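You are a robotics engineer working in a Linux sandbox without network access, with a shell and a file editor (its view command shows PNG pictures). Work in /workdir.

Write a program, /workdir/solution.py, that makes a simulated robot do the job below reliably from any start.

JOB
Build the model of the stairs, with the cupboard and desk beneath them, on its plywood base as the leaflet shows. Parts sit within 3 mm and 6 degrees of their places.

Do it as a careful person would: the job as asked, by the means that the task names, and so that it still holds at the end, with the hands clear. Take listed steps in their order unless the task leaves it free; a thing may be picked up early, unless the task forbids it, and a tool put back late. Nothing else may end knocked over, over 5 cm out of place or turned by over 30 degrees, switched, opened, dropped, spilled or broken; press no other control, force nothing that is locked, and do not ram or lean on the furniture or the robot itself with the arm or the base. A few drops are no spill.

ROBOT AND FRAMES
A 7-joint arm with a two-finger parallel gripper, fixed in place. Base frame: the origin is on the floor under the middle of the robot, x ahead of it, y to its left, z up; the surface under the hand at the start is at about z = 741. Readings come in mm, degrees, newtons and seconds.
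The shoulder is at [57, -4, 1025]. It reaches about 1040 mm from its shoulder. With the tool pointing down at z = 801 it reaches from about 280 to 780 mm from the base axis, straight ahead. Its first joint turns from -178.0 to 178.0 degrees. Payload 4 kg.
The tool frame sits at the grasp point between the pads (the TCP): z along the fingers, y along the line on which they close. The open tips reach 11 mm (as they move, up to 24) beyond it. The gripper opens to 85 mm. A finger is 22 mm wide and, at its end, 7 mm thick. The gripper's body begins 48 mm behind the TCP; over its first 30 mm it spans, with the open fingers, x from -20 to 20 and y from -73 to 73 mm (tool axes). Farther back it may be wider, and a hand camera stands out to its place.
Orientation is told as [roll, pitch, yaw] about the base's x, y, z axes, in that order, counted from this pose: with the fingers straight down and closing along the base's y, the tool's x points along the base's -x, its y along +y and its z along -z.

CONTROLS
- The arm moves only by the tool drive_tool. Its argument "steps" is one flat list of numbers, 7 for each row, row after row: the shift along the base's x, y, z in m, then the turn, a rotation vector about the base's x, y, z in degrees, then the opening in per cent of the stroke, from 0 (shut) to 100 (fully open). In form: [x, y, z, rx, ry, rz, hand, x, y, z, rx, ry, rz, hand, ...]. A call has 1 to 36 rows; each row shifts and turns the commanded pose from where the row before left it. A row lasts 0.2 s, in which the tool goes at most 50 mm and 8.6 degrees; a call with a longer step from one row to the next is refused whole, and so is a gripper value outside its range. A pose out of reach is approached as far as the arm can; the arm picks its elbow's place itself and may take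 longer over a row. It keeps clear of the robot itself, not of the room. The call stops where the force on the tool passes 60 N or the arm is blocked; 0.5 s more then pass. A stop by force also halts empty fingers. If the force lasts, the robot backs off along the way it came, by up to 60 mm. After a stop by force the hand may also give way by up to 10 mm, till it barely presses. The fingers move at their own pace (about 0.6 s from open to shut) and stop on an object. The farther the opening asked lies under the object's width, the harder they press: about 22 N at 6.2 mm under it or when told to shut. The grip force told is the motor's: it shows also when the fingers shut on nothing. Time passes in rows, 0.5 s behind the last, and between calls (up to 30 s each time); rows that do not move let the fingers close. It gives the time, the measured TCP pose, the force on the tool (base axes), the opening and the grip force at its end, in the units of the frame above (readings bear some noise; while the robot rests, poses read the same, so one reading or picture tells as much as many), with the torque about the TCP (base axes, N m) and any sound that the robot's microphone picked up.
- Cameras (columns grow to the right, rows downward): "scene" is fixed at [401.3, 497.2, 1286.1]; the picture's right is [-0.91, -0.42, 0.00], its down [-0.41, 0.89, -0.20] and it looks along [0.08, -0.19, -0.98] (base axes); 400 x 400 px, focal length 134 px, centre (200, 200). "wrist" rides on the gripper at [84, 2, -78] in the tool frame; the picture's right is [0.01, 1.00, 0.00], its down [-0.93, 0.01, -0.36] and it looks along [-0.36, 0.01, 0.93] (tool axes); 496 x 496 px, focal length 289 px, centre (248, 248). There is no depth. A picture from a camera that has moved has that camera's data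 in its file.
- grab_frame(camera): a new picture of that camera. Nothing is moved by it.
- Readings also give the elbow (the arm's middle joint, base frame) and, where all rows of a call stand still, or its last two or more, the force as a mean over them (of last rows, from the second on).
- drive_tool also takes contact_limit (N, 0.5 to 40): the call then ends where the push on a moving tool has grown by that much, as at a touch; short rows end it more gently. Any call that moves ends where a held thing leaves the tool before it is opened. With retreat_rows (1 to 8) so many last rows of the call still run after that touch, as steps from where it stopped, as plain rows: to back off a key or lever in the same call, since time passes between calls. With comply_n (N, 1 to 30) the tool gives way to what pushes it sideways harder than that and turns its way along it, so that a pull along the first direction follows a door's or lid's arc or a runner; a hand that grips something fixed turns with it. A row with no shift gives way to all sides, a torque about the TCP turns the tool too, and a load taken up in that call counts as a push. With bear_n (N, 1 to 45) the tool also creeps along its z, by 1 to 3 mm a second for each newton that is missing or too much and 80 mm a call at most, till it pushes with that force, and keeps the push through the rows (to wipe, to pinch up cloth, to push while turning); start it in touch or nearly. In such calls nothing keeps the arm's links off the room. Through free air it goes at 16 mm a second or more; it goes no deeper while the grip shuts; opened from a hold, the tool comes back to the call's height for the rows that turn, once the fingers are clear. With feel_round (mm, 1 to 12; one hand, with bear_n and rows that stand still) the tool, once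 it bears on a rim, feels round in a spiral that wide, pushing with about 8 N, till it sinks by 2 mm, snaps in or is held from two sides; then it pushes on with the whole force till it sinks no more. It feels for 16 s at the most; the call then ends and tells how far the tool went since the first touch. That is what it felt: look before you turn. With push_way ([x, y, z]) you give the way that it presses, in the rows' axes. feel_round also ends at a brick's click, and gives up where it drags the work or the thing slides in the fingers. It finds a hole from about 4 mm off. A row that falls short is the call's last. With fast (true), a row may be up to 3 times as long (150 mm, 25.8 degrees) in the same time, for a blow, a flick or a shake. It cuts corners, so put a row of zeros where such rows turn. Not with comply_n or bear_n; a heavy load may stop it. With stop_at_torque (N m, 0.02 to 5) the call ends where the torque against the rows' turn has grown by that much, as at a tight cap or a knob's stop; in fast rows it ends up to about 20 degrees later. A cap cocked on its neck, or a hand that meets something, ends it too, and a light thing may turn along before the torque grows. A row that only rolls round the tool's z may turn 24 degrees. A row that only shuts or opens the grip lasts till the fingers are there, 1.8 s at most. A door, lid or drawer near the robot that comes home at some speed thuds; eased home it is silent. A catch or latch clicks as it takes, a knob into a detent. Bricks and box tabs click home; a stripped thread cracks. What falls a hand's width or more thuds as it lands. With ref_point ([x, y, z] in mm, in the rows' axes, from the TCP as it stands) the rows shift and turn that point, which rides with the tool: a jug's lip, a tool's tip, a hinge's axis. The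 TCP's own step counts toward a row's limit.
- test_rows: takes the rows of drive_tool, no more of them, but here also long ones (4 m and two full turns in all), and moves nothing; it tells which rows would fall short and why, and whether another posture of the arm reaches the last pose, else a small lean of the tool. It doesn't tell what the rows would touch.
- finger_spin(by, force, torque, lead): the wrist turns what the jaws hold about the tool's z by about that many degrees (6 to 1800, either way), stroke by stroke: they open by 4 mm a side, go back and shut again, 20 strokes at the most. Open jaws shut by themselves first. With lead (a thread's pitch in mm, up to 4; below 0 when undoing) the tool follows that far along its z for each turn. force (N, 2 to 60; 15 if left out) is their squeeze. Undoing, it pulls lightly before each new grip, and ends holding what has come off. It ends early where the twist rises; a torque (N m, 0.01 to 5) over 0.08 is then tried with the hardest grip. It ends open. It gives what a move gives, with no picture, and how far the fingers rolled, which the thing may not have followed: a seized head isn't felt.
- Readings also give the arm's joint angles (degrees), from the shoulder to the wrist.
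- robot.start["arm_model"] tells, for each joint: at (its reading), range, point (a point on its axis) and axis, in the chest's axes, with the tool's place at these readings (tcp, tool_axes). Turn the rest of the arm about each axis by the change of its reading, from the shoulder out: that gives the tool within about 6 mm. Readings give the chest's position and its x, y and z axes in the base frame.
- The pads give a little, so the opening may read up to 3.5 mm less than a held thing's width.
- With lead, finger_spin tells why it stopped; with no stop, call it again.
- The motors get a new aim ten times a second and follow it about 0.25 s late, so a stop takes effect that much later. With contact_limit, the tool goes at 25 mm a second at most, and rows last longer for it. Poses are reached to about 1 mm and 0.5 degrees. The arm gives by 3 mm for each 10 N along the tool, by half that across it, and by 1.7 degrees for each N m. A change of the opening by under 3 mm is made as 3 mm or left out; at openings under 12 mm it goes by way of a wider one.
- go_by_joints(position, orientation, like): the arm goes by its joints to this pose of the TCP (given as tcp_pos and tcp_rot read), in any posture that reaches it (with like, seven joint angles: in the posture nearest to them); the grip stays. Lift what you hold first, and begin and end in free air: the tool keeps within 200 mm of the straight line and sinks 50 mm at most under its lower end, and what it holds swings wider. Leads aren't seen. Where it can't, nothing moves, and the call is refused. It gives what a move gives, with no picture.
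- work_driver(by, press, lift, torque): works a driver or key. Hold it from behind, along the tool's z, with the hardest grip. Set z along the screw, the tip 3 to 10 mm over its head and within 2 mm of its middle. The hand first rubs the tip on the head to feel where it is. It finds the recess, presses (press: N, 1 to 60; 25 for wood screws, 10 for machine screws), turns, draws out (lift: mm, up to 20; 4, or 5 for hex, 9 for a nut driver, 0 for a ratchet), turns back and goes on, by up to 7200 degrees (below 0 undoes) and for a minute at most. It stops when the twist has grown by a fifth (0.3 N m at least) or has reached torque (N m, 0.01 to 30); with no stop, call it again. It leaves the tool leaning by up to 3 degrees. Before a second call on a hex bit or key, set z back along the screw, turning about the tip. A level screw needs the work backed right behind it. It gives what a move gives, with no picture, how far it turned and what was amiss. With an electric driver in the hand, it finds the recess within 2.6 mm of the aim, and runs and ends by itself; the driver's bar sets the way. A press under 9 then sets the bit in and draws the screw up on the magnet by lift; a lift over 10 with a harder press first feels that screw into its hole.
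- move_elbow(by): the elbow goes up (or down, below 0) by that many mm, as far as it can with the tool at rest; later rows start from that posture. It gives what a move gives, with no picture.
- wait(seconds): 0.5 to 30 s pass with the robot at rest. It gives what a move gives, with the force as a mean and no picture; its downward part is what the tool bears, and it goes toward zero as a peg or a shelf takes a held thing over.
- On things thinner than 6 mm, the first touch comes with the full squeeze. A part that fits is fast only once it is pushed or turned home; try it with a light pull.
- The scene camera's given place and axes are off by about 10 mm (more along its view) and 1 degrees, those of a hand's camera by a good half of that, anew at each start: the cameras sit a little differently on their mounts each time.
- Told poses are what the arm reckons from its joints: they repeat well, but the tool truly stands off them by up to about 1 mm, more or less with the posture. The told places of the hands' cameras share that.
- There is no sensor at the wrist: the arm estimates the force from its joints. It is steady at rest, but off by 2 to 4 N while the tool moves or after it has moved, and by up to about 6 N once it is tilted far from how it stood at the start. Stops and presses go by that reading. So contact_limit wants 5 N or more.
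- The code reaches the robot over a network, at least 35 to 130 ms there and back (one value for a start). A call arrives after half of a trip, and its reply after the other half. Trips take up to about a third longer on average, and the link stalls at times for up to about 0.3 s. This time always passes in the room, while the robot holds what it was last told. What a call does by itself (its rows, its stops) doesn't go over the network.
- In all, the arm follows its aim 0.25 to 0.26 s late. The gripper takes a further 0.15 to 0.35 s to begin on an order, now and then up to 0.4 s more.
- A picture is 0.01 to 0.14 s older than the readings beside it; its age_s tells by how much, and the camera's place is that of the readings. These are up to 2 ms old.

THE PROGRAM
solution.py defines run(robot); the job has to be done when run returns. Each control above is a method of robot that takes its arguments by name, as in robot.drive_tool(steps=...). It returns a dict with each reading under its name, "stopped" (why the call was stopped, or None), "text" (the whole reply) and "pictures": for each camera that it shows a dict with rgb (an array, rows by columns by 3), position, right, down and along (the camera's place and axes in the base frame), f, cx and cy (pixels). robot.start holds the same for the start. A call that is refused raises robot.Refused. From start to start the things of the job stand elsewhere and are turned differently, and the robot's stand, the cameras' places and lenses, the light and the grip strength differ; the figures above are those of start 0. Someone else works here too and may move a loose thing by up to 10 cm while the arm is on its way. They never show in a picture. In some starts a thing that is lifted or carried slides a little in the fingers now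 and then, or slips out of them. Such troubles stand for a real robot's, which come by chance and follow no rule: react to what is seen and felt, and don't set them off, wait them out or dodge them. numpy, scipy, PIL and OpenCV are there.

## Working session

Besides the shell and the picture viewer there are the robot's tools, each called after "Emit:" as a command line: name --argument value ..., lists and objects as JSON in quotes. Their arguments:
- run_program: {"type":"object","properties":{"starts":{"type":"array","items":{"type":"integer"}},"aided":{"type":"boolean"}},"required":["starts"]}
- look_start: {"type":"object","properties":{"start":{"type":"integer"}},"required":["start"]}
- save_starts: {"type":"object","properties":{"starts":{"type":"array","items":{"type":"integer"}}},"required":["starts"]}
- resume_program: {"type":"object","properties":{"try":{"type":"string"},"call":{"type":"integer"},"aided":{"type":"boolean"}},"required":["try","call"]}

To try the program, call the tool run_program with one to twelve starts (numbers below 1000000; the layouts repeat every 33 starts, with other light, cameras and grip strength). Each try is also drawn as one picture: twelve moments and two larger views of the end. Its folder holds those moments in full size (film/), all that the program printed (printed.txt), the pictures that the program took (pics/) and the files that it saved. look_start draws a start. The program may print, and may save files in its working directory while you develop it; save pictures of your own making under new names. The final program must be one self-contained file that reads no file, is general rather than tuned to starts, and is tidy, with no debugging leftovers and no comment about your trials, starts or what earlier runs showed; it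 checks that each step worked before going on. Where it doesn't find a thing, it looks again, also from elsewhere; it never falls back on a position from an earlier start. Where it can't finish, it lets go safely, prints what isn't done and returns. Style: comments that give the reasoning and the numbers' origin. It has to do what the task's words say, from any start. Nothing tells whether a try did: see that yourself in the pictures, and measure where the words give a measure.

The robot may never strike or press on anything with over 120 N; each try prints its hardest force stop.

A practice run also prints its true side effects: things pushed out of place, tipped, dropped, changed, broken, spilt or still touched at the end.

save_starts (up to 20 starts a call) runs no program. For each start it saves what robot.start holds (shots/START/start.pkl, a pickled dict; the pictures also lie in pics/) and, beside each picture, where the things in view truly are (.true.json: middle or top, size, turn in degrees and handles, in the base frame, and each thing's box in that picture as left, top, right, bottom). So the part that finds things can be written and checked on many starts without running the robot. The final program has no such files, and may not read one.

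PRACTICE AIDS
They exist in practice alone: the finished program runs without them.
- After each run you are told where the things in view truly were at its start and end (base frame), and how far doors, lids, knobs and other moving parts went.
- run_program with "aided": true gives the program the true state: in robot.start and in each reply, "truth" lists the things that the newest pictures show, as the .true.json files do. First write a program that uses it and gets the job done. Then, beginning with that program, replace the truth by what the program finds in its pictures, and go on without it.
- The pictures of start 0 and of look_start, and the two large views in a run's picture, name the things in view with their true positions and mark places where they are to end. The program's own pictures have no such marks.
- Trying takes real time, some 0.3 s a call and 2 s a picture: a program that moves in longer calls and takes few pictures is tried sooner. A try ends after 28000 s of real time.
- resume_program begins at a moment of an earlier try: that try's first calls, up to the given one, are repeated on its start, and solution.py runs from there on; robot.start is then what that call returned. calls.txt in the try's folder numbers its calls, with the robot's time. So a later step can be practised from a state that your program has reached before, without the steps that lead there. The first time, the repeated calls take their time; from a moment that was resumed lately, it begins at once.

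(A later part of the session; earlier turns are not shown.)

```bash
cd /workdir; cat src/00* src/05_dev.py src/10_geometry.py src/20_models.py 2>/dev/null
```

```text
NOTES = []
def note(*a):
    s = " ".join(f"{x:.2f}" if isinstance(x, (float, np.floating)) else str(x) for x in a)
    NOTES.append(s)
    if ECHO[0]: print(s)
ECHO = [False]
import warnings; warnings.simplefilter("ignore")
def ps(T): return "(" + " ".join(f"{x:.1f}" for x in T[:3,3]) + " | " + " ".join(f"{x:.1f}" for x in Rotation.from_matrix(T[:3,:3]).as_euler('xyz',degrees=True)) + ")"
MARKS = []
def mark(view, shape, T):
    MARKS.append((getattr(view, "id", -1), next(k for k, v in globals().items() if v is shape), T))
def against(view, part, T):
    c = apply(T, part.shape.centre)
    near = [t for t in getattr(view, "truth", None) or [] if t["name"].split()[-1] in part.kind.name or part.kind.name in t["name"]]
    if not near: return ""
    t = min(near, key=lambda t: norm(t["centre"] - c))
    return f"TRUE {np.round(t['centre'] - c, 1)} foot {t['foot_top_z'][0] - apply(T, part.shape.corners)[:, 2].min():.1f} tilt {t.get('tilt')}"
def checkpoint(*a): pass
import collections
import contextlib
import functools
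import heapq
import itertools

import cv2
import numpy as np
from scipy.optimize import linprog
from scipy.spatial import ConvexHull
from scipy.spatial.transform import Rotation

# ----------------------------------------------------------------------------
# Rigid geometry. A pose is a 4 x 4 matrix; lengths are in mm, angles in degrees.
# ----------------------------------------------------------------------------

EX, EY, EZ = np.eye(3)


def pose(position=(0, 0, 0), axes=np.eye(3)):
    T = np.eye(4)
    T[:3, :3], T[:3, 3] = axes, position
    return T


def shift(x=0.0, y=0.0, z=0.0):
    return pose((x, y, z))


def turn(vector, about=(0, 0, 0)):
    """The turn by a rotation vector about a point."""
    R = cv2.Rodrigues(np.radians(vector))[0]
    return pose(about - R @ about, R)


def inv(T):
    return pose(-T[:3, :3].T @ T[:3, 3], T[:3, :3].T)


def apply(T, points):
    return np.asarray(points) @ T[:3, :3].T + T[:3, 3]


def norm(v):
    return np.sqrt(np.square(v).sum(-1))


def unit(v):
    return v / np.maximum(norm(v), 1e-9)[..., None]


def wrap(angle):
    return (angle + 180) % 360 - 180


def bearing(v):
    return np.degrees(np.arctan2(v[1], v[0]))


def angle_between(a, b):
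    return np.degrees(np.arccos(np.clip(unit(a) @ unit(b), -1, 1)))


def turn_between(A, B):
    """The rotation vector, in the outer frame, that takes A's axes to B's."""
    return Rotation.from_matrix(B[:3, :3] @ A[:3, :3].T).as_rotvec(degrees=True)


def turn_onto(a, b):
    """The least rotation vector that takes the direction a to b."""
    return unit(np.cross(a, b)) * angle_between(a, b)


def along_line(a, b, spacing):
    """Evenly spread points between a and b, the ends left out."""
    n = max(1, int(round(norm(b - a) / spacing)))
    return a + np.outer((np.arange(n) + 0.5) / n, b - a)


class Solid:
    """A convex body, kept as its corners, face planes and edges."""

    def __init__(self, corners):
        self.corners = np.array(corners, float)
        hull = ConvexHull(self.corners)
        planes, face = np.unique(hull.equations.round(5) + 0.0, axis=0, return_inverse=True)
        self.normals, self.offsets = planes[:, :3], planes[:, 3]
        self.triangles = list(zip(self.corners[hull.simplices], hull.equations[:, :3]))
        self.edges = []
        for i, neighbours in enumerate(hull.neighbors):
            for k, j in enumerate(neighbours):
                if face[i] < face[j]:
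                    a, b = self.corners[np.delete(hull.simplices[i], k)]
                    self.edges.append((a, b, self.normals[face[i]], self.normals[face[j]]))

    def distance(self, points):
        """Signed distance; it errs on the small side beyond edges and corners."""
        return (self.normals @ points.T + self.offsets[:, None]).max(0)

    def hides(self, points, eye):
        """Which of the lines from the points to the eye pass through the body."""
        start = self.normals @ points.T + self.offsets[:, None]
        rate = (self.normals @ eye + self.offsets)[:, None] - start
        cross = -start / np.where(abs(rate) < 1e-9, -1e-9, rate)
        enter = np.where(rate < 1e-9, cross, 0).max(0)
        leave = np.where(rate >= 1e-9, cross, 1).min(0)
        return np.maximum(enter, 0) < np.minimum(leave, 1)

    def skin(self, spacing):
        """Points spread over the faces, with their normals."""
        points, normals = [], []
        for (a, b, c), normal in self.triangles:
            n = int(round(norm(np.cross(b - a, c - a)) / 2 / spacing ** 2))
            uv = (0.3 + np.outer(np.arange(n), (0.7549, 0.5698))) % 1   # an even (R2) sequence
            uv = np.where(uv.sum(1, keepdims=True) > 1, 1 - uv, uv)
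            points.append(a + uv @ [b - a, c - a])
            normals.append(np.tile(normal, (n, 1)))
        return np.vstack(points), np.vstack(normals)

    def cloud(self, spacing):
        """Points on the corners, edges and faces, for clearance tests."""
        lines = [along_line(a, b, spacing) for a, b, _, _ in self.edges if norm(b - a) > spacing]
        return np.vstack([self.corners, self.skin(spacing)[0]] + lines)


def box(xs, ys, zs):
    """A box; a single number stands for a size centred on zero."""
    return Solid(list(itertools.product(*[(-s / 2, s / 2) if np.isscalar(s) else s for s in (xs, ys, zs)])))


def circle(x, y, z, radius, n=12):
    a = np.arange(n) * 2 * np.pi / n
    return np.c_[x + radius * np.cos(a), y + radius * np.sin(a), np.full(n, z)]


def rectangle(x, y, z, length, width):
    return np.array([(x + i * length / 2, y + j * width / 2, z) for i, j in ((-1, -1), (1, -1), (1, 1), (-1, 1))])


def rod(x, y, zs, radius):
    return Solid(np.vstack([circle(x, y, z, radius, 8) for z in zs]))


def edge_shows(look, n1, n2):
    """Whether the edge between faces with these normals can be seen from the direction `look`."""
    a, b = (look * n1).sum(-1), (look * n2).sum(-1)
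    blunt = abs((n1 * n2).sum(-1) - 0.8) < 0.199       # such an edge shows only as a silhouette
    return (np.maximum(a, b) > 0.05) & ~(blunt & (np.minimum(a, b) > 0.05))


COLOURS = ("wood", "brown", "white", "slate")


class Shape:
    """What a thing looks like and the room that it takes.

    colour  one of the COLOURS; the faces whose normals are listed as `slate` have that colour instead
    solids  convex pieces whose outer edges show in pictures
    marks   (closed outline, face normal): rims of holes and slots
    turned  (x, y, [(z, radius), ...]): round pieces, which show their silhouette
    spacing of the points on an edge; `most` limits their number, so that long edges do not outweigh details
    """

    def __init__(self, colour, solids=(), marks=(), turned=(), slate=(), spacing=3.0, most=100):
        self.turned = turned
        rods = [rod(x, y, (z0, z1), (r0 + r1) / 2) for x, y, profile in turned
                for (z0, r0), (z1, r1) in zip(profile, profile[1:]) if z1 - z0 > 1]
        self.opaque, self.solids = list(solids) or rods, list(solids) + rods
        self.flat_sided = bool(solids)
        self.cloud = np.vstack([s.cloud(max(8, spacing)) for s in self.solids])
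        self.corners = self.cloud[ConvexHull(self.cloud).vertices]
        self.low, self.high = self.corners.min(0), self.corners.max(0)
        self.centre, self.radius = (self.low + self.high) / 2, norm(self.high - self.low) / 2
        self.spacing = max(spacing, 2 * self.radius / most)
        self.long_axis = np.linalg.eigh(np.cov(self.cloud.T))[1][:, -1]

        # One row per edge point: place, tangent and the normals of the two faces that meet there.
        rows = [np.zeros((0, 4, 3))]
        for solid in solids:
            for a, b, n1, n2 in solid.edges:
                p = along_line(a, b, max(spacing, norm(b - a) / most))
                # Where another piece covers one of the faces, there is no edge to see.
                for n, m in ((n1, n2), (n2, n1)):
                    p = p[self.distance(p + 0.1 * n - 0.3 * unit(m - (m @ n) * n)) > 0]
                rows.append(np.stack(np.broadcast_arrays(p, unit(b - a), n1, n2), 1))
        for outline, n in marks:
            for a, b in zip(outline, np.roll(outline, -1, 0)):
                rows.append(np.stack(np.broadcast_arrays(along_line(a, b, spacing), unit(b - a), n, n), 1))
        out = circle(0, 0, 0, 1, 24)
        for x, y, profile in turned:
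            slopes = unit(np.diff(profile, axis=0))
            for (z, r), (dz0, dr0), (dz1, dr1) in zip(profile[1:], slopes, slopes[1:]):
                if dr0 * dz1 > dr1 * dz0:       # a rim, not a groove
                    rim = (x, y, z) + r * out, np.cross(EZ, out), dz0 * out - dr0 * EZ, dz1 * out - dr1 * EZ
                    rows.append(np.stack(rim, 1)[::1 if r > 4 else 2])
        self.edges = np.vstack(rows)

        points, normals = map(np.vstack, zip(*[s.skin(2 * spacing if solids else spacing) for s in self.opaque]))
        outside = self.distance(points + 0.1 * normals) > 0
        self.skin, self.skin_normals = points[outside], normals[outside]
        self.balance = self.skin.mean(0)       # the centre of mass, near enough
        self.skin_colours = np.full(len(self.skin), COLOURS.index(colour))
        for normal in slate:
            self.skin_colours[self.skin @ normal > (self.corners @ normal).max() - 0.1] = COLOURS.index("slate")

    def wire(self):
        """Like edges, but a round piece counts as a prism."""
        return self.edges if self.flat_sided else np.vstack([
            np.stack(np.broadcast_arrays(along_line(a, b, 4), EZ, n1, n2), 1)
            for solid in self.solids for a, b, n1, n2 in solid.edges if a[2] != b[2]])

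    def lines(self):
        """The ends of the straight edges, with pieces that lie in line joined."""
        if not self.flat_sided:
            return [np.array([(self.high[0], 0, z) for z in (0, self.high[2])])]
        pieces = collections.defaultdict(list)
        for p, t, _, _ in self.edges:
            t = t * np.sign(t @ (1, 0.1, 0.01))
            pieces[tuple(np.round(np.r_[10 * t, np.cross(p, t)] + 0.01))].append((p @ t, *p))
        return [np.array([min(points), max(points)])[:, 1:] for points in pieces.values()]

    def distance(self, points):
        return np.min([s.distance(points) for s in self.solids], 0)

    def laid(self, R):
        """The pose, turned as R, with the middle over the origin and the lowest point at z = 0."""
        return pose(-apply(R, self.centre) * (1, 1, 0) - apply(R, self.corners)[:, 2].min() * EZ) @ R

    def hides(self, points, eye):
        return np.any([s.hides(points, eye) for s in self.opaque], 0)

    def outline(self, eye):
        """The edge points that an eye in the shape's frame can see, and their tangents."""
        p, t, n1, n2 = self.edges.transpose(1, 0, 2)
        seen = edge_shows(unit(eye - p), n1, n2)
        points, tangents = [p[seen]], [t[seen]]
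        for x, y, profile in self.turned:
            foot = np.array([x, y, 0.0])
            e = eye - foot
            towards = unit(e * (1, 1, 0))
            for (z0, r0), (z1, r1) in zip(profile, profile[1:]):
                # The eye's rays graze a cone where its normal is square to them.
                cosine = (r0 + (r1 - r0) / max(z1 - z0, 1e-6) * (e[2] - z0)) / max(norm(e[:2]), 1e-6)
                if z1 > z0 and abs(cosine) < 0.9:
                    for side in (-1, 1):
                        out = cosine * towards + side * np.sqrt(1 - cosine ** 2) * np.cross(EZ, towards)
                        a, b = foot + r0 * out + z0 * EZ, foot + r1 * out + z1 * EZ
                        points.append(along_line(a, b, 2.0))
                        tangents.append(np.tile(unit(b - a), (len(points[-1]), 1)))
        points, tangents = np.vstack(points), np.vstack(tangents)
        look = unit(eye - points)
        if self.flat_sided:
            hidden = self.hides(points + 0.5 * look, eye)
        else:
            ray = points[:, None] + look[:, None] * np.arange(1.0, 100, 1.5)[:, None]
            z, r = np.transpose(self.turned[0][2])
            hidden = (norm(ray[..., :2]) < np.interp(ray[..., 2], z, r, 0, 0) - 0.1).any(1)
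        return points[~hidden], tangents[~hidden]


# ----------------------------------------------------------------------------
# The kit. Sizes are measured from the parts. The model frame has its origin in
# the middle of the base's top, x up the stairs, y to the wall string and z up.
# A part's own frame has the axes that it will have in the finished model.
# ----------------------------------------------------------------------------

BASE_THICK, SLOT_DEPTH, TREAD_THICK, TENON = 18.0, 8.0, 6.0, 17.0
RUN, RISE, FIRST_RISE = 40.0, 26.0, 28.0
STRING_Y, CUPBOARD_X, LEG_X = 40.0, -14.0, 88.5
STEP_X = -102.0 + RUN * np.arange(6)          # pins and holes of the strings
STEP_Z = FIRST_RISE + RISE * np.arange(6)     # over a string's foot
PITCH = np.degrees(np.arctan2(RISE, RUN))
RAIL_AXES = turn(-PITCH * EY)                 # x along the handrail
RAIL_END = 2.5 * np.array([RUN, 0, RISE])


def pin(x, y, z, height, radius):
    return x, y, [(z, radius), (z + height - 2, radius), (z + height, radius / 2)]


def holes(places, z_top, z_bottom, radius):
    return [(circle(x, y, z, radius), n) for x, y in places
            for z, n in ((z_top, EZ), (z_bottom, -EZ)) if z is not None]


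def plate(outline, thickness=12.0):
    """An upright board with a convex outline in x and z."""
    return Solid([(x, y, z) for x, z in outline for y in (-thickness / 2, thickness / 2)])


def open_string_boards():
    def soffit(x):
        return 8 + (x + 80) * RISE / RUN
    boards = [box((-120, -80), 12, (0, FIRST_RISE)), box((106, 120), 12, (0, STEP_Z[5]))]
    for k in range(1, 6):
        a, b = -120 + RUN * k, min(-80 + RUN * k, 106)
        boards.append(plate([(a, soffit(a)), (b, soffit(b)), (b, STEP_Z[k]), (a, STEP_Z[k])]))
    return boards


def rail_pieces():
    """A 12 x 10 bar with rounded corners, and a block at each end."""
    section = [(i * y, j * z / np.cos(np.radians(PITCH))) for y, z in ((5.95, 3.7), (4.65, 5))
               for i in (-1, 1) for j in (-1, 1)]
    bar = Solid([(x, y, z + x * RISE / RUN) for x in (-92.15, 92.15) for y, z in section])
    return [bar] + [box((92.15 * s, 107.85 * s), 15.7, (58.15 * s, 71.85 * s)) for s in (-1, 1)]


BASE = Shape("wood", [box(296, 128, (-BASE_THICK, 0))],
             [(rectangle(x, y, 0, length + 0.6, width + 0.6), EZ) for x, y, length, width in
              ((0, STRING_Y, 240, 12), (-100, -STRING_Y, 40, 12), (113, -STRING_Y, 14, 12), (LEG_X, 0, 12, 50))],
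             [pin(CUPBOARD_X + x, 6, 0, 9.5, 2.5) for x in (-11, 11)], spacing=4.0)
CUPBOARD = Shape("wood", [box(44, 50, (0, 56)), box((22, 38), 50, (30, 40))],
                 [(rectangle(0, 0, 56, 40.9, 46.9), EZ)], [pin(32, 0, 40, 6, 2)], slate=[EZ])
LEG = Shape("wood", [box(12, 50, (0, 48))], turned=[pin(0, 0, 48, 6, 2)], spacing=2.5)
WELL = Shape("wood", [box(89.5, 50, (0, 4))] + [box(89.5, (21.6 * s, 25 * s), (4, 14)) for s in (-1, 1)]
             + [box((41.35 * s, 44.75 * s), 43.2, (4, 14)) for s in (-1, 1)],
             holes(((-35.25, 0), (35.25, 0)), 4, 0, 2.4))
LID = Shape("wood", [box(89.4, (-27.8, 25), (0, 2.5)), box(82, 42, (-3, 0)),      # top, plug and splayed lip
                     Solid([(x, y, z) for x in (-44.7, 44.7)
                            for y, z in ((-27.8, 2.5), (-25.7, 0), (-28.1, -13.4), (-30.6, -13))])])
WALL_STRING = Shape("wood", [box((x - 18, x + 22), 12, (0, z)) for x, z in zip(STEP_X, STEP_Z)],
                    turned=[pin(x, 0, z, 6, 2.5) for x, z in zip(STEP_X, STEP_Z)], slate=[EY, -EY], spacing=4.0)
OPEN_STRING = Shape("white", open_string_boards(),
                    [(circle(x, 0, z, 2.8), EZ) for x, z in zip(STEP_X, STEP_Z)], spacing=4.0)
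TREAD = Shape("wood", [box(43, 100, (0, TREAD_THICK))], holes(((0, -STRING_Y), (0, STRING_Y)), TREAD_THICK, 0, 2.9))
TENON_PROFILE = [(0, 0), (0, 1.3), (2, 2.5), (TENON, 2.5)]
BALUSTER = Shape("white", turned=[(0, 0, TENON_PROFILE + [
    (TENON, 5), (31, 5), (34.5, 3.8), (40.3, 5), (90, 4.2), (95, 2.6), (95, 0)])])
NEWEL = Shape("brown", turned=[(0, 0, TENON_PROFILE + [
    (TENON, 6.9), (38, 6.9), (42, 4.4), (49, 6.3), (73, 4.7), (77, 6.9), (97, 6.9),
    (97, 2.5), (105, 2.5), (107, 1.3), (107, 0)])])
RAIL = Shape("brown", rail_pieces(), holes([(-100, 0)], -58, -72, 2.9) + holes([(100, 0)], 72, 58, 2.9),
             spacing=2.0, most=30)
LEAFLET = Shape("white", [Solid([(x, y, z) for x in (-210, 210)
                                 for y, z in ((0, 5.4), (150, 265.2), (151, 264.6), (1, 4.8))])], spacing=10.0)


def fitting(x, y, length, width, height):
    return box((x - length / 2, x + length / 2), (y - width / 2, y + width / 2), (-BASE_THICK, height - BASE_THICK))


# The racks are fixed to the bench like the base, so they are given in the model frame.
MAT_X, MAT_Y = (-550, 530), (-250, 430)
POST_RACK = Shape("white", [fitting(303.5, -180, 242, 32, 22)])
RACKS = [POST_RACK] + [Shape("white", bars, spacing=10.0) for bars in (
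    [fitting(x, -6, 10, 208, 10) for x in (210, 260, 342, 392)] + [fitting(301, 93, 192, 10, 5)],
    [fitting(x, y, length, 18, 18) for x, length in ((-281.5, 9), (-242.5, 41), (-203.5, 9)) for y in (-120, 93.5)]
    + [fitting(-242.5, -13, 15, 196, 6)],
    [fitting(x, -165, 12, 50, 12) for x in (-70, 70)] + [fitting(0, -144, 128, 10, 5)],
    [fitting(x, -177.5, 10, 30, 15) for x in (-375, -325)] + [fitting(-350, -167, 40, 10, 5)])]
STRING_SLOTS = [(x, y, -12) for x in (-270, -215) for y in (-120, 93.5)]
# The wall, and room for whatever stands on the bench beyond the mat's ends.
SURROUNDINGS = [Shape("white", [solid], spacing=100.0) for solid in (
    fitting(0, MAT_Y[1] + 100, 1600, 200, 900),
    fitting(MAT_X[0] - 170, 90, 300, 680, 80), fitting(MAT_X[1] + 170, 90, 300, 680, 80))]


FINGER_WIDTH = 22.0


def tip_reach(opening):
    """How far the fingertips stand beyond the TCP: they swing on 57.5 mm links."""
    return np.sqrt(57.5 ** 2 - (opening / 2 - 5.7) ** 2) - 32.6


def finger_solids(opening):
    """Pad, backing and links of both fingers, in the tool frame."""
    y, tip = opening / 2, tip_reach(opening)
    knuckle = 64 + 0.11 * opening
    outlines = [(FINGER_WIDTH, [(y, tip), (y + 7.5, tip), (y + 7.5, tip - 38), (y, tip - 38)]),
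                (16, [(y + 7, tip - 6), (y + 11.5, tip - 6), (y + 13.3, tip - 11), (y + 14, tip - 38), (y + 7, tip - 38)]),
                (42, [(y + 2, tip - 39), (y + 15, tip - 38), (y + 32, tip - 44), (knuckle, tip - 80),
                      (knuckle, tip - 96), (40, -95), (10, -95), (y + 1, tip - 48)])]
    return [Solid([(x, side * v, z) for v, z in outline for x in (-width / 2, width / 2)])
            for width, outline in outlines for side in (-1, 1)]


# Palm, wrist, camera, its bracket, the arm's own camera housing and the cable box, in the tool frame,
# as the fixed camera shows them. The link behind the wrist is flattened and does not turn with the tool.
HAND_BODY = np.vstack([solid.cloud(11) for solid in (
    box(42, 80, (-90, -60)), Solid(np.vstack([circle(0, 0, z, 39) for z in (-225, -84)])),
    box((72, 106), 40, (-114, -74)), box((36, 85), 20, (-120, -104)),
    box((35, 75), 94, (-165, -135)), box((-59, -36), 44, (-128, -82)))])
WRIST_LINK = np.vstack([circle(0, 0, z, 39, 18) * (1, 1 + min(-z - 225, 60) / 200, 1) for z in range(-240, -350, -15)])


@functools.lru_cache(maxsize=None)
def finger_cloud(opening):
    return np.vstack([solid.cloud(6 if k < 4 else 12) for k, solid in enumerate(finger_solids(opening))])
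```

```bash
cd /workdir; cat src/25_plan.py src/30_vision.py
```

```text
# ----------------------------------------------------------------------------
# How each kind of part lies, is held and goes in.
# ----------------------------------------------------------------------------

# pose is the tool's, in the part's frame. A rough grip only serves to set a part on another face.
Grip = collections.namedtuple("Grip", "cost pose width rough")
# Near the bench the hand can lean 55 degrees with its camera up and 38 with it down: a quarter turn in all.
WIDE_LEANS = (0, 20, 36, 45, 54)


def grips(point, across, width, depths, cost=0.0, approach=-EZ, leans=(0, 15, 30, 45), cants=(0,), rough=False):
    """Ways to pinch a part at a point. Both tips pass the point by one of the depths, the first being the best.

    The hand may lean either way along the pads, or be canted a little across them.
    """
    axes, found = pose(point, np.column_stack([np.cross(across, approach), across, approach])), []
    leans, cants = (np.union1d(angles, np.negative(angles)) for angles in (leans, cants))
    for (k, depth), lean, cant, half in itertools.product(enumerate(depths), leans, cants, (0, 180)):
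        depth += abs(np.sin(np.radians([cant, lean]))) @ (width / 2, -FINGER_WIDTH / 2)
        tool = axes @ shift(z=depth) @ turn(cant * EX) @ turn(lean * EY) @ turn(half * EZ) @ shift(z=-tip_reach(width))
        found.append(Grip(cost + abs(lean) / 20 + abs(cant) / 6 + 1.5 * k, tool, width, rough))
    return found


def rough_grips(point, across, width, depth, *approaches, cost=1.0, leans=WIDE_LEANS):
    return [grip for way in approaches for grip in grips(point, across, width, [depth], cost, way, leans, rough=True)]


def in_view(holds, *ends):
    """Make those grips dear with which the hand's camera sees none of a part's ends: a slide would not show.

    The fingers hide what lies behind them, and the picture ends about 105 mm out on the camera's side.
    """
    return [grip if any(-30 < x < 105 for x, _, _ in apply(inv(grip.pose), ends)) else grip._replace(cost=grip.cost + 3)
            for grip in holds]


def post_grips(z, width, *elsewhere):
    """Near the top, from above or from the side. A fallen post may have to be taken elsewhere: (z, width)."""
    holds = grips((0, 0, z), EY, width, [12]) + grips((0, 0, z), EY, width, [9, width / 2], 1, EX, WIDE_LEANS)
    return in_view(holds, (0, 0, 0)) + [
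        grip for z, width in elsewhere for grip in rough_grips((0, 0, z), EY, width, 4, EX, cost=3, leans=(0, 25, 50))]


def string_grips(point, *elsewhere):
    """Over the centre of mass, or by the tall end once the treads are on.

    A fallen string is stood up by its top step, and shifted by (point, across, width).
    """
    return grips(point, EY, 12, [12]) + rough_grips((120, 0, 115), EY, 12, 4, -EX, cost=8, leans=(30, 45)) + [
        grip for z in (145, 153) for grip in rough_grips((100, 0, z), EX, 40, 6, EY, -EY, cost=(z - 141) / 4)] + [
        grip for hold in elsewhere for grip in rough_grips(*hold, 5, EY, -EY, cost=4, leans=(0, 20, 40))]


class Kind:
    """
    rests   how it usually lies on the bench, up to a turn about the vertical
    faces   how it can lie on a flat top after a fall; the first is the proper way
    drops   (turn, height) from which it may be let go, to fall onto the first face
    entry   how far over its place it first meets its pins or slots
    push    the force (N) that it bears there without turning in the weakest grip
    camera  the sides (model bearings) from which the hand's camera sees it go in well
    clear   the share of its outline that pictures show as clear edges when it is where it is thought to be
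    twins   the turns that leave it the same
    decoy   a turn that leaves it looking nearly the same from afar
    """

    def __init__(self, name, shape, rests, faces, holds, entry, push, camera, clear, twins=(), drops=(), decoy=None):
        self.name, self.shape, self.entry, self.push, self.camera = name, shape, entry, push, camera
        self.rests, self.faces, self.twins = rests, [shape.laid(turn(face)) for face in faces], [np.eye(4), *twins]
        self.clear, self.decoy, self.layings = clear, decoy, [(face, face) for face in self.faces]
        self.layings[1:1] = [(shift(z=height) @ shape.laid(turn(tilt)), self.faces[0]) for tilt, height in drops]
        self.grips = [grip for grip in sorted(holds, key=lambda grip: grip.cost)
                      if shape.distance(apply(grip.pose, finger_cloud(grip.width + 10))).min() > 0.5]

    def nearest_twin(self, T, other):
        """Of the poses that look the same as T, the one that is turned least from another."""
        return min((T @ twin for twin in self.twins), key=lambda U: norm(turn_between(other, U)))

    def up(self, T):
        """At pose T, the upward normal of the face that the part most nearly lies on."""
        return max((T[:3, :3] @ twin[:3, :3] @ face[2, :3] for twin in self.twins for face in self.faces),
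                   key=lambda normal: normal[2])


HALF_TURN, ANY_TURN = [turn(180 * EZ)], [turn(a * EZ) for a in range(15, 360, 15)]
UPRIGHT = np.zeros(3)
LID_LIES = -12.0 * EX              # on a flat top the lid lies on its lip and its plug

CUPBOARDS = Kind(
    "cupboard", CUPBOARD, [shift()], [UPRIGHT, 90 * EX, -90 * EX, -90 * EY, 62 * EY, 180 * EX],
    [grip for d in (0, -12, 12) for grip in
     grips((d, 0, 56), EY, 50, [24, 17, 11], abs(d) / 6) + grips((0, d, 56), EX, 44, [8.5], 3 + abs(d) / 6)]
    + rough_grips((0, 0, 28), EY, 50, 12, EX, -EX, EZ) + rough_grips((8, 0, 35), EX, 60, 12, EY, -EY),
    entry=9.5, push=10, camera=(0, 180), clear=0.73)
LEGS = Kind(
    "desk leg", LEG, [shift()], [UPRIGHT, 90 * EY, 90 * EX],
    grips((0, 0, 48), EX, 12, [23]) + grips((0, 0, 48), EY, 50, [23], 2)
    + rough_grips((0, 0, 26), EY, 50, 6, EX) + rough_grips((0, 0, 26), EX, 12, 8, EY),
    entry=SLOT_DEPTH, push=10, camera=(90, 180), clear=0.6, twins=HALF_TURN)
WELLS = Kind(
    "desk well", WELL, [shift()], [UPRIGHT, 180 * EX, -90 * EY, 90 * EX],
    grips((0, 0, 14), EY, 50, [13, 10, 7]) + grips((43, 0, 14), EX, 3.4, [8, 5], 4)
    + rough_grips((15, 0, 7), EY, 50, 6.5, EZ, -EZ) + rough_grips((38, 19, 7), EZ, 14, 17, -EY),
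    entry=6, push=6, camera=(0, 180), clear=0.83, twins=HALF_TURN)
LIDS = Kind(
    "desk lid", LID, [shift(z=6) @ turn(LID_LIES)] + [shift(z=16) @ turn(tilt * EX) for tilt in (-5, 0, 5)],
    [LID_LIES, 180 * EX, 90 * EY, -90 * EY],
    # Fingers that end on the splayed lip slide up it. So they pass its edge, or else pinch the top alone.
    [grip for x in (0, -25, 25) for grip in
     grips((x, -2.5, -6.7), turn(LID_LIES)[1, :3], 57.5, [4], abs(x) / 15, -turn(LID_LIES)[2, :3])
     + grips((x, -1.5, 0), EY, 53.6, [0.7], 4 + abs(x) / 15)]
    + rough_grips((0, -2.8, 0), EY, 55.6, 3, EZ),
    entry=13.5, push=6, camera=(0, 180), clear=0.73, drops=[(LID_LIES, 7)], decoy=turn(180 * EZ, -1.4 * EY))
STRINGS = WALL_STRINGS, OPEN_STRINGS = tuple(Kind(
    name, shape, [shift(z=2)], [UPRIGHT, 90 * EX, -90 * EX], holds, entry=SLOT_DEPTH, push=6, camera=(180,), clear=clear)
    for name, shape, holds, clear in (
        ("wall string", WALL_STRING, string_grips((32, 0, 95), ((-50, 0, 27), EZ, 54)), 0.62),
        ("open string", OPEN_STRING, string_grips((24, 0, 93), ((113, 0, 60), EX, 14), ((113, 0, 20), EX, 14),
                                                  ((-94, 0, 14), EZ, 28)), 0.85)))
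TREADS = Kind(       # on the ladder, on the mat, or with one edge fallen off the ladder's end
    "tread", TREAD, [shift(z=10) @ turn(90 * EZ), shift(), shift(z=7) @ turn(11 * EY), shift(z=8.5) @ turn(23 * EY)],
    [UPRIGHT, 90 * EY],
    [grip for y in (0, -17, 17, -36, 36) for grip in grips((0, y, 0), EX, 43, [5, 0.4, -1.2], abs(y) / 25, cants=(0, 6))]
    + rough_grips((-21.5, 0, 3), EZ, 6, 14, EX),
    entry=6, push=6, camera=(90,), clear=0.85, twins=[turn(180 * axis, TREAD.centre) for axis in (EZ, EY, EX)],
    drops=[(UPRIGHT, 7), (45 * EY, 0)])
BALUSTERS, NEWELS = (Kind(       # seen along the row, one post would hide the next
    name, shape, [shift(z=5)], [90 * EY], holds, entry=TENON, push=8, camera=(90, 150, -150), clear=clear, twins=ANY_TURN)
    for name, shape, holds, clear in (
        ("baluster", BALUSTER, post_grips(80, 9, (24, 10), (50, 10), (92, 8.6), (5, 5)), 0.72),
        ("newel post", NEWEL, post_grips(87, 14, (28, 14), (55, 12.6), (5, 5)), 0.6)))
RAILS = Kind(
    "handrail", RAIL, [shift(z=18) @ turn(roll * EX) @ inv(RAIL_AXES) for roll in (-90, 90)],
    [PITCH * EY, 90 * EX, -90 * EX],
    in_view([grip for s in (0, -22, 22, -36, 36, -46) for grip in
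             grips(s * RAIL_AXES[:3, 0], EY, 12, [11, 8, 5], abs(s) / 40, leans=(0, 15, 30))], -RAIL_END)
    + in_view([grip for s in (0, -36, 36) for grip in rough_grips(
        s * RAIL_AXES[:3, 0], RAIL_AXES[:3, 2], 10, 7, EY, -EY, cost=abs(s) / 40, leans=(0, 15, 30))], RAIL_END, -RAIL_END),
    entry=10, push=6, camera=(180,), clear=0.7, twins=[turn(180 * EY)], decoy=turn(180 * RAIL_AXES[:3, 0]))


class Part:
    """One part of the kit: its place in the model frame, the parts it rests on, and its pose once found."""

    def __init__(self, kind, place, *mates):
        self.kind, self.shape, self.place, self.mates = kind, kind.shape, shift(*place), mates
        self.release = np.eye(4)      # where the fingers let go of it, seen from its place
        self.pose, self.fitted = None, False


def leaflet_steps():
    """The parts in the leaflet's order."""
    step_z = STEP_Z - SLOT_DEPTH
    post_z = step_z + TREAD_THICK - TENON
    cupboard, leg = Part(CUPBOARDS, (CUPBOARD_X, 0, 0)), Part(LEGS, (LEG_X, 0, -SLOT_DEPTH))
    well = Part(WELLS, (LEG_X - 35.25, 0, 40), cupboard, leg)
    lid = Part(LIDS, (LEG_X - 35.25, 0, 54), well)
    strings = [Part(WALL_STRINGS, (0, STRING_Y, -SLOT_DEPTH)), Part(OPEN_STRINGS, (0, -STRING_Y, -SLOT_DEPTH))]
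    treads = [Part(TREADS, (x, 0, z), *strings) for x, z in zip(STEP_X, step_z)]
    # Behind the second tread the cupboard leaves 4.5 mm for a 7.5 mm finger. That tread is set on its
    # pin with its back edge raised over the cupboard's top, and sinks the last 8 mm by itself.
    treads[1].release = shift(z=5.3) @ turn(-10.5 * EY)
    balusters, newels = ([Part(kind, (STEP_X[k], -STRING_Y, post_z[k]), treads[k]) for k in steps]
                         for kind, steps in ((BALUSTERS, (1, 2, 3, 4)), (NEWELS, (0, 5))))
    rail = Part(RAILS, (STEP_X.mean(), -STRING_Y, post_z.mean() + 97 + 7), *newels)
    return [cupboard, leg, well, lid, *strings, *treads, *balusters, *newels, rail]


# ----------------------------------------------------------------------------
# Measuring: a shape's edges are laid on the edges in the pictures.
# ----------------------------------------------------------------------------

def sample(image, uv, mode=cv2.INTER_LINEAR):
    """The image's values at any array of pixels; 0 outside it."""
    flat = uv.reshape(1, -1, 2).astype(np.float32)
    values = [cv2.remap(image, flat[:, k:k + 30000], None, mode)[0] for k in range(0, flat.shape[1], 30000)]
    return np.concatenate(values).reshape(uv.shape[:-1] + image.shape[2:])


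def ramp(x, zero, one):
    return np.clip((x - zero) / (one - zero), 0, 1)


def in_sight(points, eye, blockers):
    """Which points no (shape, pose) blocker hides from the eye."""
    seen, middle = np.ones(len(points), bool), points.mean(0)
    spread, sight = norm(points - middle).max(), middle - eye
    for shape, T in blockers:
        centre = apply(T, shape.centre) - eye
        if norm(centre - np.clip(centre @ sight / (sight @ sight), 0, 1) * sight) < shape.radius + spread:
            seen &= ~shape.hides(apply(inv(T), points + 1.5 * unit(eye - points)), apply(inv(T), eye))
    return seen


class View:
    """One picture. `mount` corrects the camera's told pose and is shared by the hand's views."""

    def __init__(self, picture, mount=np.eye(4), tool=None, opening=None):
        self.rgb, self.f = np.ascontiguousarray(picture["rgb"], np.uint8), float(picture["f"])
        self.middle = np.array([picture["cx"], picture["cy"]]) - 0.5    # pixel centres are whole numbers
        u, _, vt = np.linalg.svd(np.column_stack([picture[k] for k in ("right", "down", "along")]))
        self.told, self.mount = pose(picture["position"], u @ vt), mount
        self.tool, self.opening = tool, opening

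    @property
    def camera(self):
        return self.told @ self.mount

    @property
    def eye(self):
        return self.camera[:3, 3]

    def pixels(self, local):
        return self.middle + self.f * local[..., :2] / np.maximum(local[..., 2:], 1.0)

    def project(self, points):
        return self.pixels(apply(inv(self.camera), points))

    def gradient(self):
        smooth = cv2.GaussianBlur(self.rgb.astype(np.float32), (0, 0), 0.6)
        return [cv2.Scharr(smooth, cv2.CV_32F, dx, 1 - dx, scale=1 / 32) for dx in (1, 0)]

    def free(self):
        """1 where the picture shows the room, 0 on the fingers and at the border."""
        mask = np.zeros(self.rgb.shape[:2], np.uint8)
        mask[4:-4, 4:-4] = 1
        if self.tool is not None:
            for solid in finger_solids(self.opening):
                hull = cv2.convexHull(self.project(apply(self.tool, solid.corners)).round().astype(np.int32))
                cv2.fillConvexPoly(mask, hull, 0)
        return cv2.erode(mask, np.ones((5, 5), np.uint8))

    def colours(self):
        """How well each pixel fits each of the kit's COLOURS, 0 to 255.

        Light and cast vary, so colours are taken as log ratios against the green mat's in the same picture.
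        """
        r, g, b = np.log(cv2.GaussianBlur(self.rgb.astype(np.float32), (0, 0), 0.8) + 4).transpose(2, 0, 1)
        tone = np.stack([r - g, b - g, g], -1)
        pixels = cv2.blur(tone, (5, 5))[::3, ::3][(self.free[::3, ::3] > 0) & (g[::3, ::3] > np.log(35))]
        green = pixels[:, 0] + 0.3 * pixels[:, 1]
        mat = np.median(pixels[green <= np.percentile(green, 8)], 0)
        for _ in range(3):
            off = norm(pixels[:, :2] - mat[:2])
            mat = np.median(pixels[off <= max(0.05, off.min())], 0)
        red, blue, light = (tone - mat).transpose(2, 0, 1)
        warm = red - 0.25 * blue
        clipped = ramp(r, np.log(246), np.log(257))       # there the red is stronger than it reads
        wood = ramp(warm + 0.1 * clipped, 0.15, 0.3) * ramp(light, -1.2, -0.7)
        brown = ramp(red, 0.2, 0.38) * ramp(light, 0.55, 0.25)
        white = ramp(light, -0.15, 0.2) * ramp(warm, 0.42, 0.28) * ramp(np.maximum(red, 0.6 * blue), 0.05, 0.13)
        slate = ramp(blue + 0.3 * red, 0.03, 0.11) * ramp(blue, -0.02, 0.03) * ramp(light, 1.1, 0.8)
        return (255 * np.stack([wood, brown, white, slate], -1)).astype(np.uint8)

    def unblot(self):
        vars(self).pop("free", None)

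    def blot_out(self, shape, T):
        local = apply(inv(self.camera) @ T, shape.cloud)
        uv = self.pixels(local[local[:, 2] > 20])
        if len(uv):
            cv2.fillConvexPoly(self.free, cv2.convexHull(uv.round().astype(np.int32)), 0)

    def blot_edges(self, things):
        """Leave out the edges that belong to (shape, pose) things, so that no other shape is laid on them."""
        lines = []
        for shape, T in things:
            points, tangents = self.outline(shape, T, things)
            lines += list(self.project(apply(T, points[:, None] + tangents[:, None] * shape.spacing * [[-0.6], [0.6]])))
        cv2.polylines(self.free, [line.round().astype(np.int32) for line in lines], False, 0, 2)

    def shows(self, points, blockers=()):
        """Which points lie in the picture, hidden neither by the fingers nor by (shape, pose) blockers."""
        if not len(points):
            return np.zeros(0, bool)
        inside = sample(self.free, self.project(points)[None], cv2.INTER_NEAREST)[0] > 0
        return inside & in_sight(points, self.eye, blockers)

    def outline(self, shape, T, blockers):
        points, tangents = shape.outline(apply(inv(T), self.eye))
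        seen = self.shows(apply(T, points), blockers)
        return points[seen], tangents[seen]

    def edges_near(self, local, tangents, reach):
        """For edge points in the camera's frame: the picture's best edge within `reach` pixels across each.

        Gives the normals in the picture, the offsets along them, how clear each edge is (0 to 1)
        and the share of its length that foreshortening leaves.
        """
        uv = self.pixels(local)
        along = self.pixels(local + tangents) - uv
        length = np.minimum(norm(along) * local[:, 2] / self.f, 1)
        normal = unit(along)[:, ::-1] * (1, -1)
        offsets = np.arange(-reach - 0.5, reach + 0.6, 0.5)
        gx, gy = (sample(g, uv[:, None] + offsets[:, None] * normal[:, None], cv2.INTER_CUBIC) for g in self.gradient)
        nx, ny = normal.T[:, :, None, None]
        across, aslant = norm(gx * nx + gy * ny), norm(gy * nx - gx * ny)
        # Grain gives slopes of about 3 grey levels a pixel; a clear edge is steeper and runs the right way.
        clear = across ** 2 / (across ** 2 + 4 * aslant ** 2 + 6.0 ** 2)
        before, peak, after = across[:, :-2], across[:, 1:-1], across[:, 2:]
        clear = clear[:, 1:-1] * ((peak >= before) & (peak > after))
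        best = np.arange(len(uv)), (clear * peak ** 0.3 * np.exp(-(offsets[1:-1] / reach) ** 2)).argmax(1)
        vertex = 0.25 * (after - before)[best] / np.maximum((2 * peak - before - after)[best], 1e-6)
        return normal, offsets[1:-1][best[1]] + np.clip(vertex, -0.25, 0.25), clear[best], length


class Group:
    """Several (shape, pose) members that are fitted as one."""

    def __init__(self, members):
        self.members = members

    def outline(self, eye):
        seen = [(T, *shape.outline(apply(inv(T), eye))) for shape, T in self.members]
        return np.vstack([apply(T, p) for T, p, _ in seen]), np.vstack([t @ T[:3, :3].T for T, _, t in seen])


def twist(x):
    return shift(*x[:3]) @ turn(x[3:6])


def twist_rows(points, pull):
    """How much a twist (mm, degrees) moves points along the given directions."""
    return np.hstack([pull, np.radians(np.cross(points, pull))])


Fit = collections.namedtuple("Fit", "pose support count spread mount")


def fit(shape, start, views, freedom, frame=None, blockers=(), reaches=(6, 4, 2.5, 1.5, 1.5), mount_freedom=1e-4):
    """Move a shape from `start` till its edges lie on the pictures' (robust Gauss-Newton).

    freedom holds the standard deviations of the shifts along, and turns about, the axes of `frame`.
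    The arm's told pose is off by some tenths of a millimetre, differently in each posture, so every
    view but the last may shift by that much: the result holds for the newest view's posture.
    support is the share of the outline that was found again, count the number of points behind it.
    """
    frame = pose(apply(start, shape.centre)) if frame is None else frame
    sigma = np.r_[freedom, np.broadcast_to(mount_freedom, 6), np.full(3 * len(views) - 3, 0.3), [1e-4] * 3]
    x, prior = np.zeros(len(sigma)), np.diag(sigma ** -2.0)
    outlines = None
    for round_, reach in enumerate(reaches):
        T = frame @ twist(x[:6]) @ inv(frame) @ start
        if round_ in (0, 2):
            outlines = [view.outline(shape, T, blockers) for view in views]
        rows = []
        for k, (view, (points, tangents)) in enumerate(zip(views, outlines)):
            if len(points):
                own = slice(12 + 3 * k, 15 + 3 * k)
                camera = view.camera @ twist(x[6:12]) @ shift(*x[own])
                M, F = inv(camera) @ T, inv(frame) @ camera
                local = apply(M, points)
                normal, offset, clear, length = view.edges_near(local, tangents @ M[:3, :3].T, reach)
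                depth = np.maximum(local[:, 2:], 1.0)
                pull = np.c_[normal, -(normal * local[:, :2]).sum(1, keepdims=True) / depth] * view.f / depth
                J = np.zeros((len(local), len(x)))
                J[:, :6] = twist_rows(apply(F, local) - x[:3], pull @ F[:3, :3].T)
                J[:, 6:12], J[:, own] = -twist_rows(local, pull), -pull
                rows.append((J, offset, clear, length))
        if not rows:
            return Fit(start, 0.0, 0, np.asarray(freedom, float), np.eye(4))
        J, offset, clear, length = (np.concatenate(column) for column in zip(*rows))
        step = np.zeros(len(x))
        for scale in (reach, reach / 2, reach / 3):
            # Neighbouring points share their errors, so each counts as good to one pixel only.
            weight = clear * length / (1 + ((offset - J @ step) / scale) ** 2)
            H = J.T @ (J * weight[:, None]) + prior
            step = np.linalg.solve(H, J.T @ (weight * offset) - prior @ x)
        x += step
    found = clear * np.exp(-0.5 * ((offset - J @ step) / 0.8) ** 2)
    return Fit(frame @ twist(x[:6]) @ inv(frame) @ start, found @ length / max(length.sum(), 1.0), length.sum(),
               np.sqrt(np.diag(np.linalg.inv(H))[:6]), twist(x[6:12]))
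```

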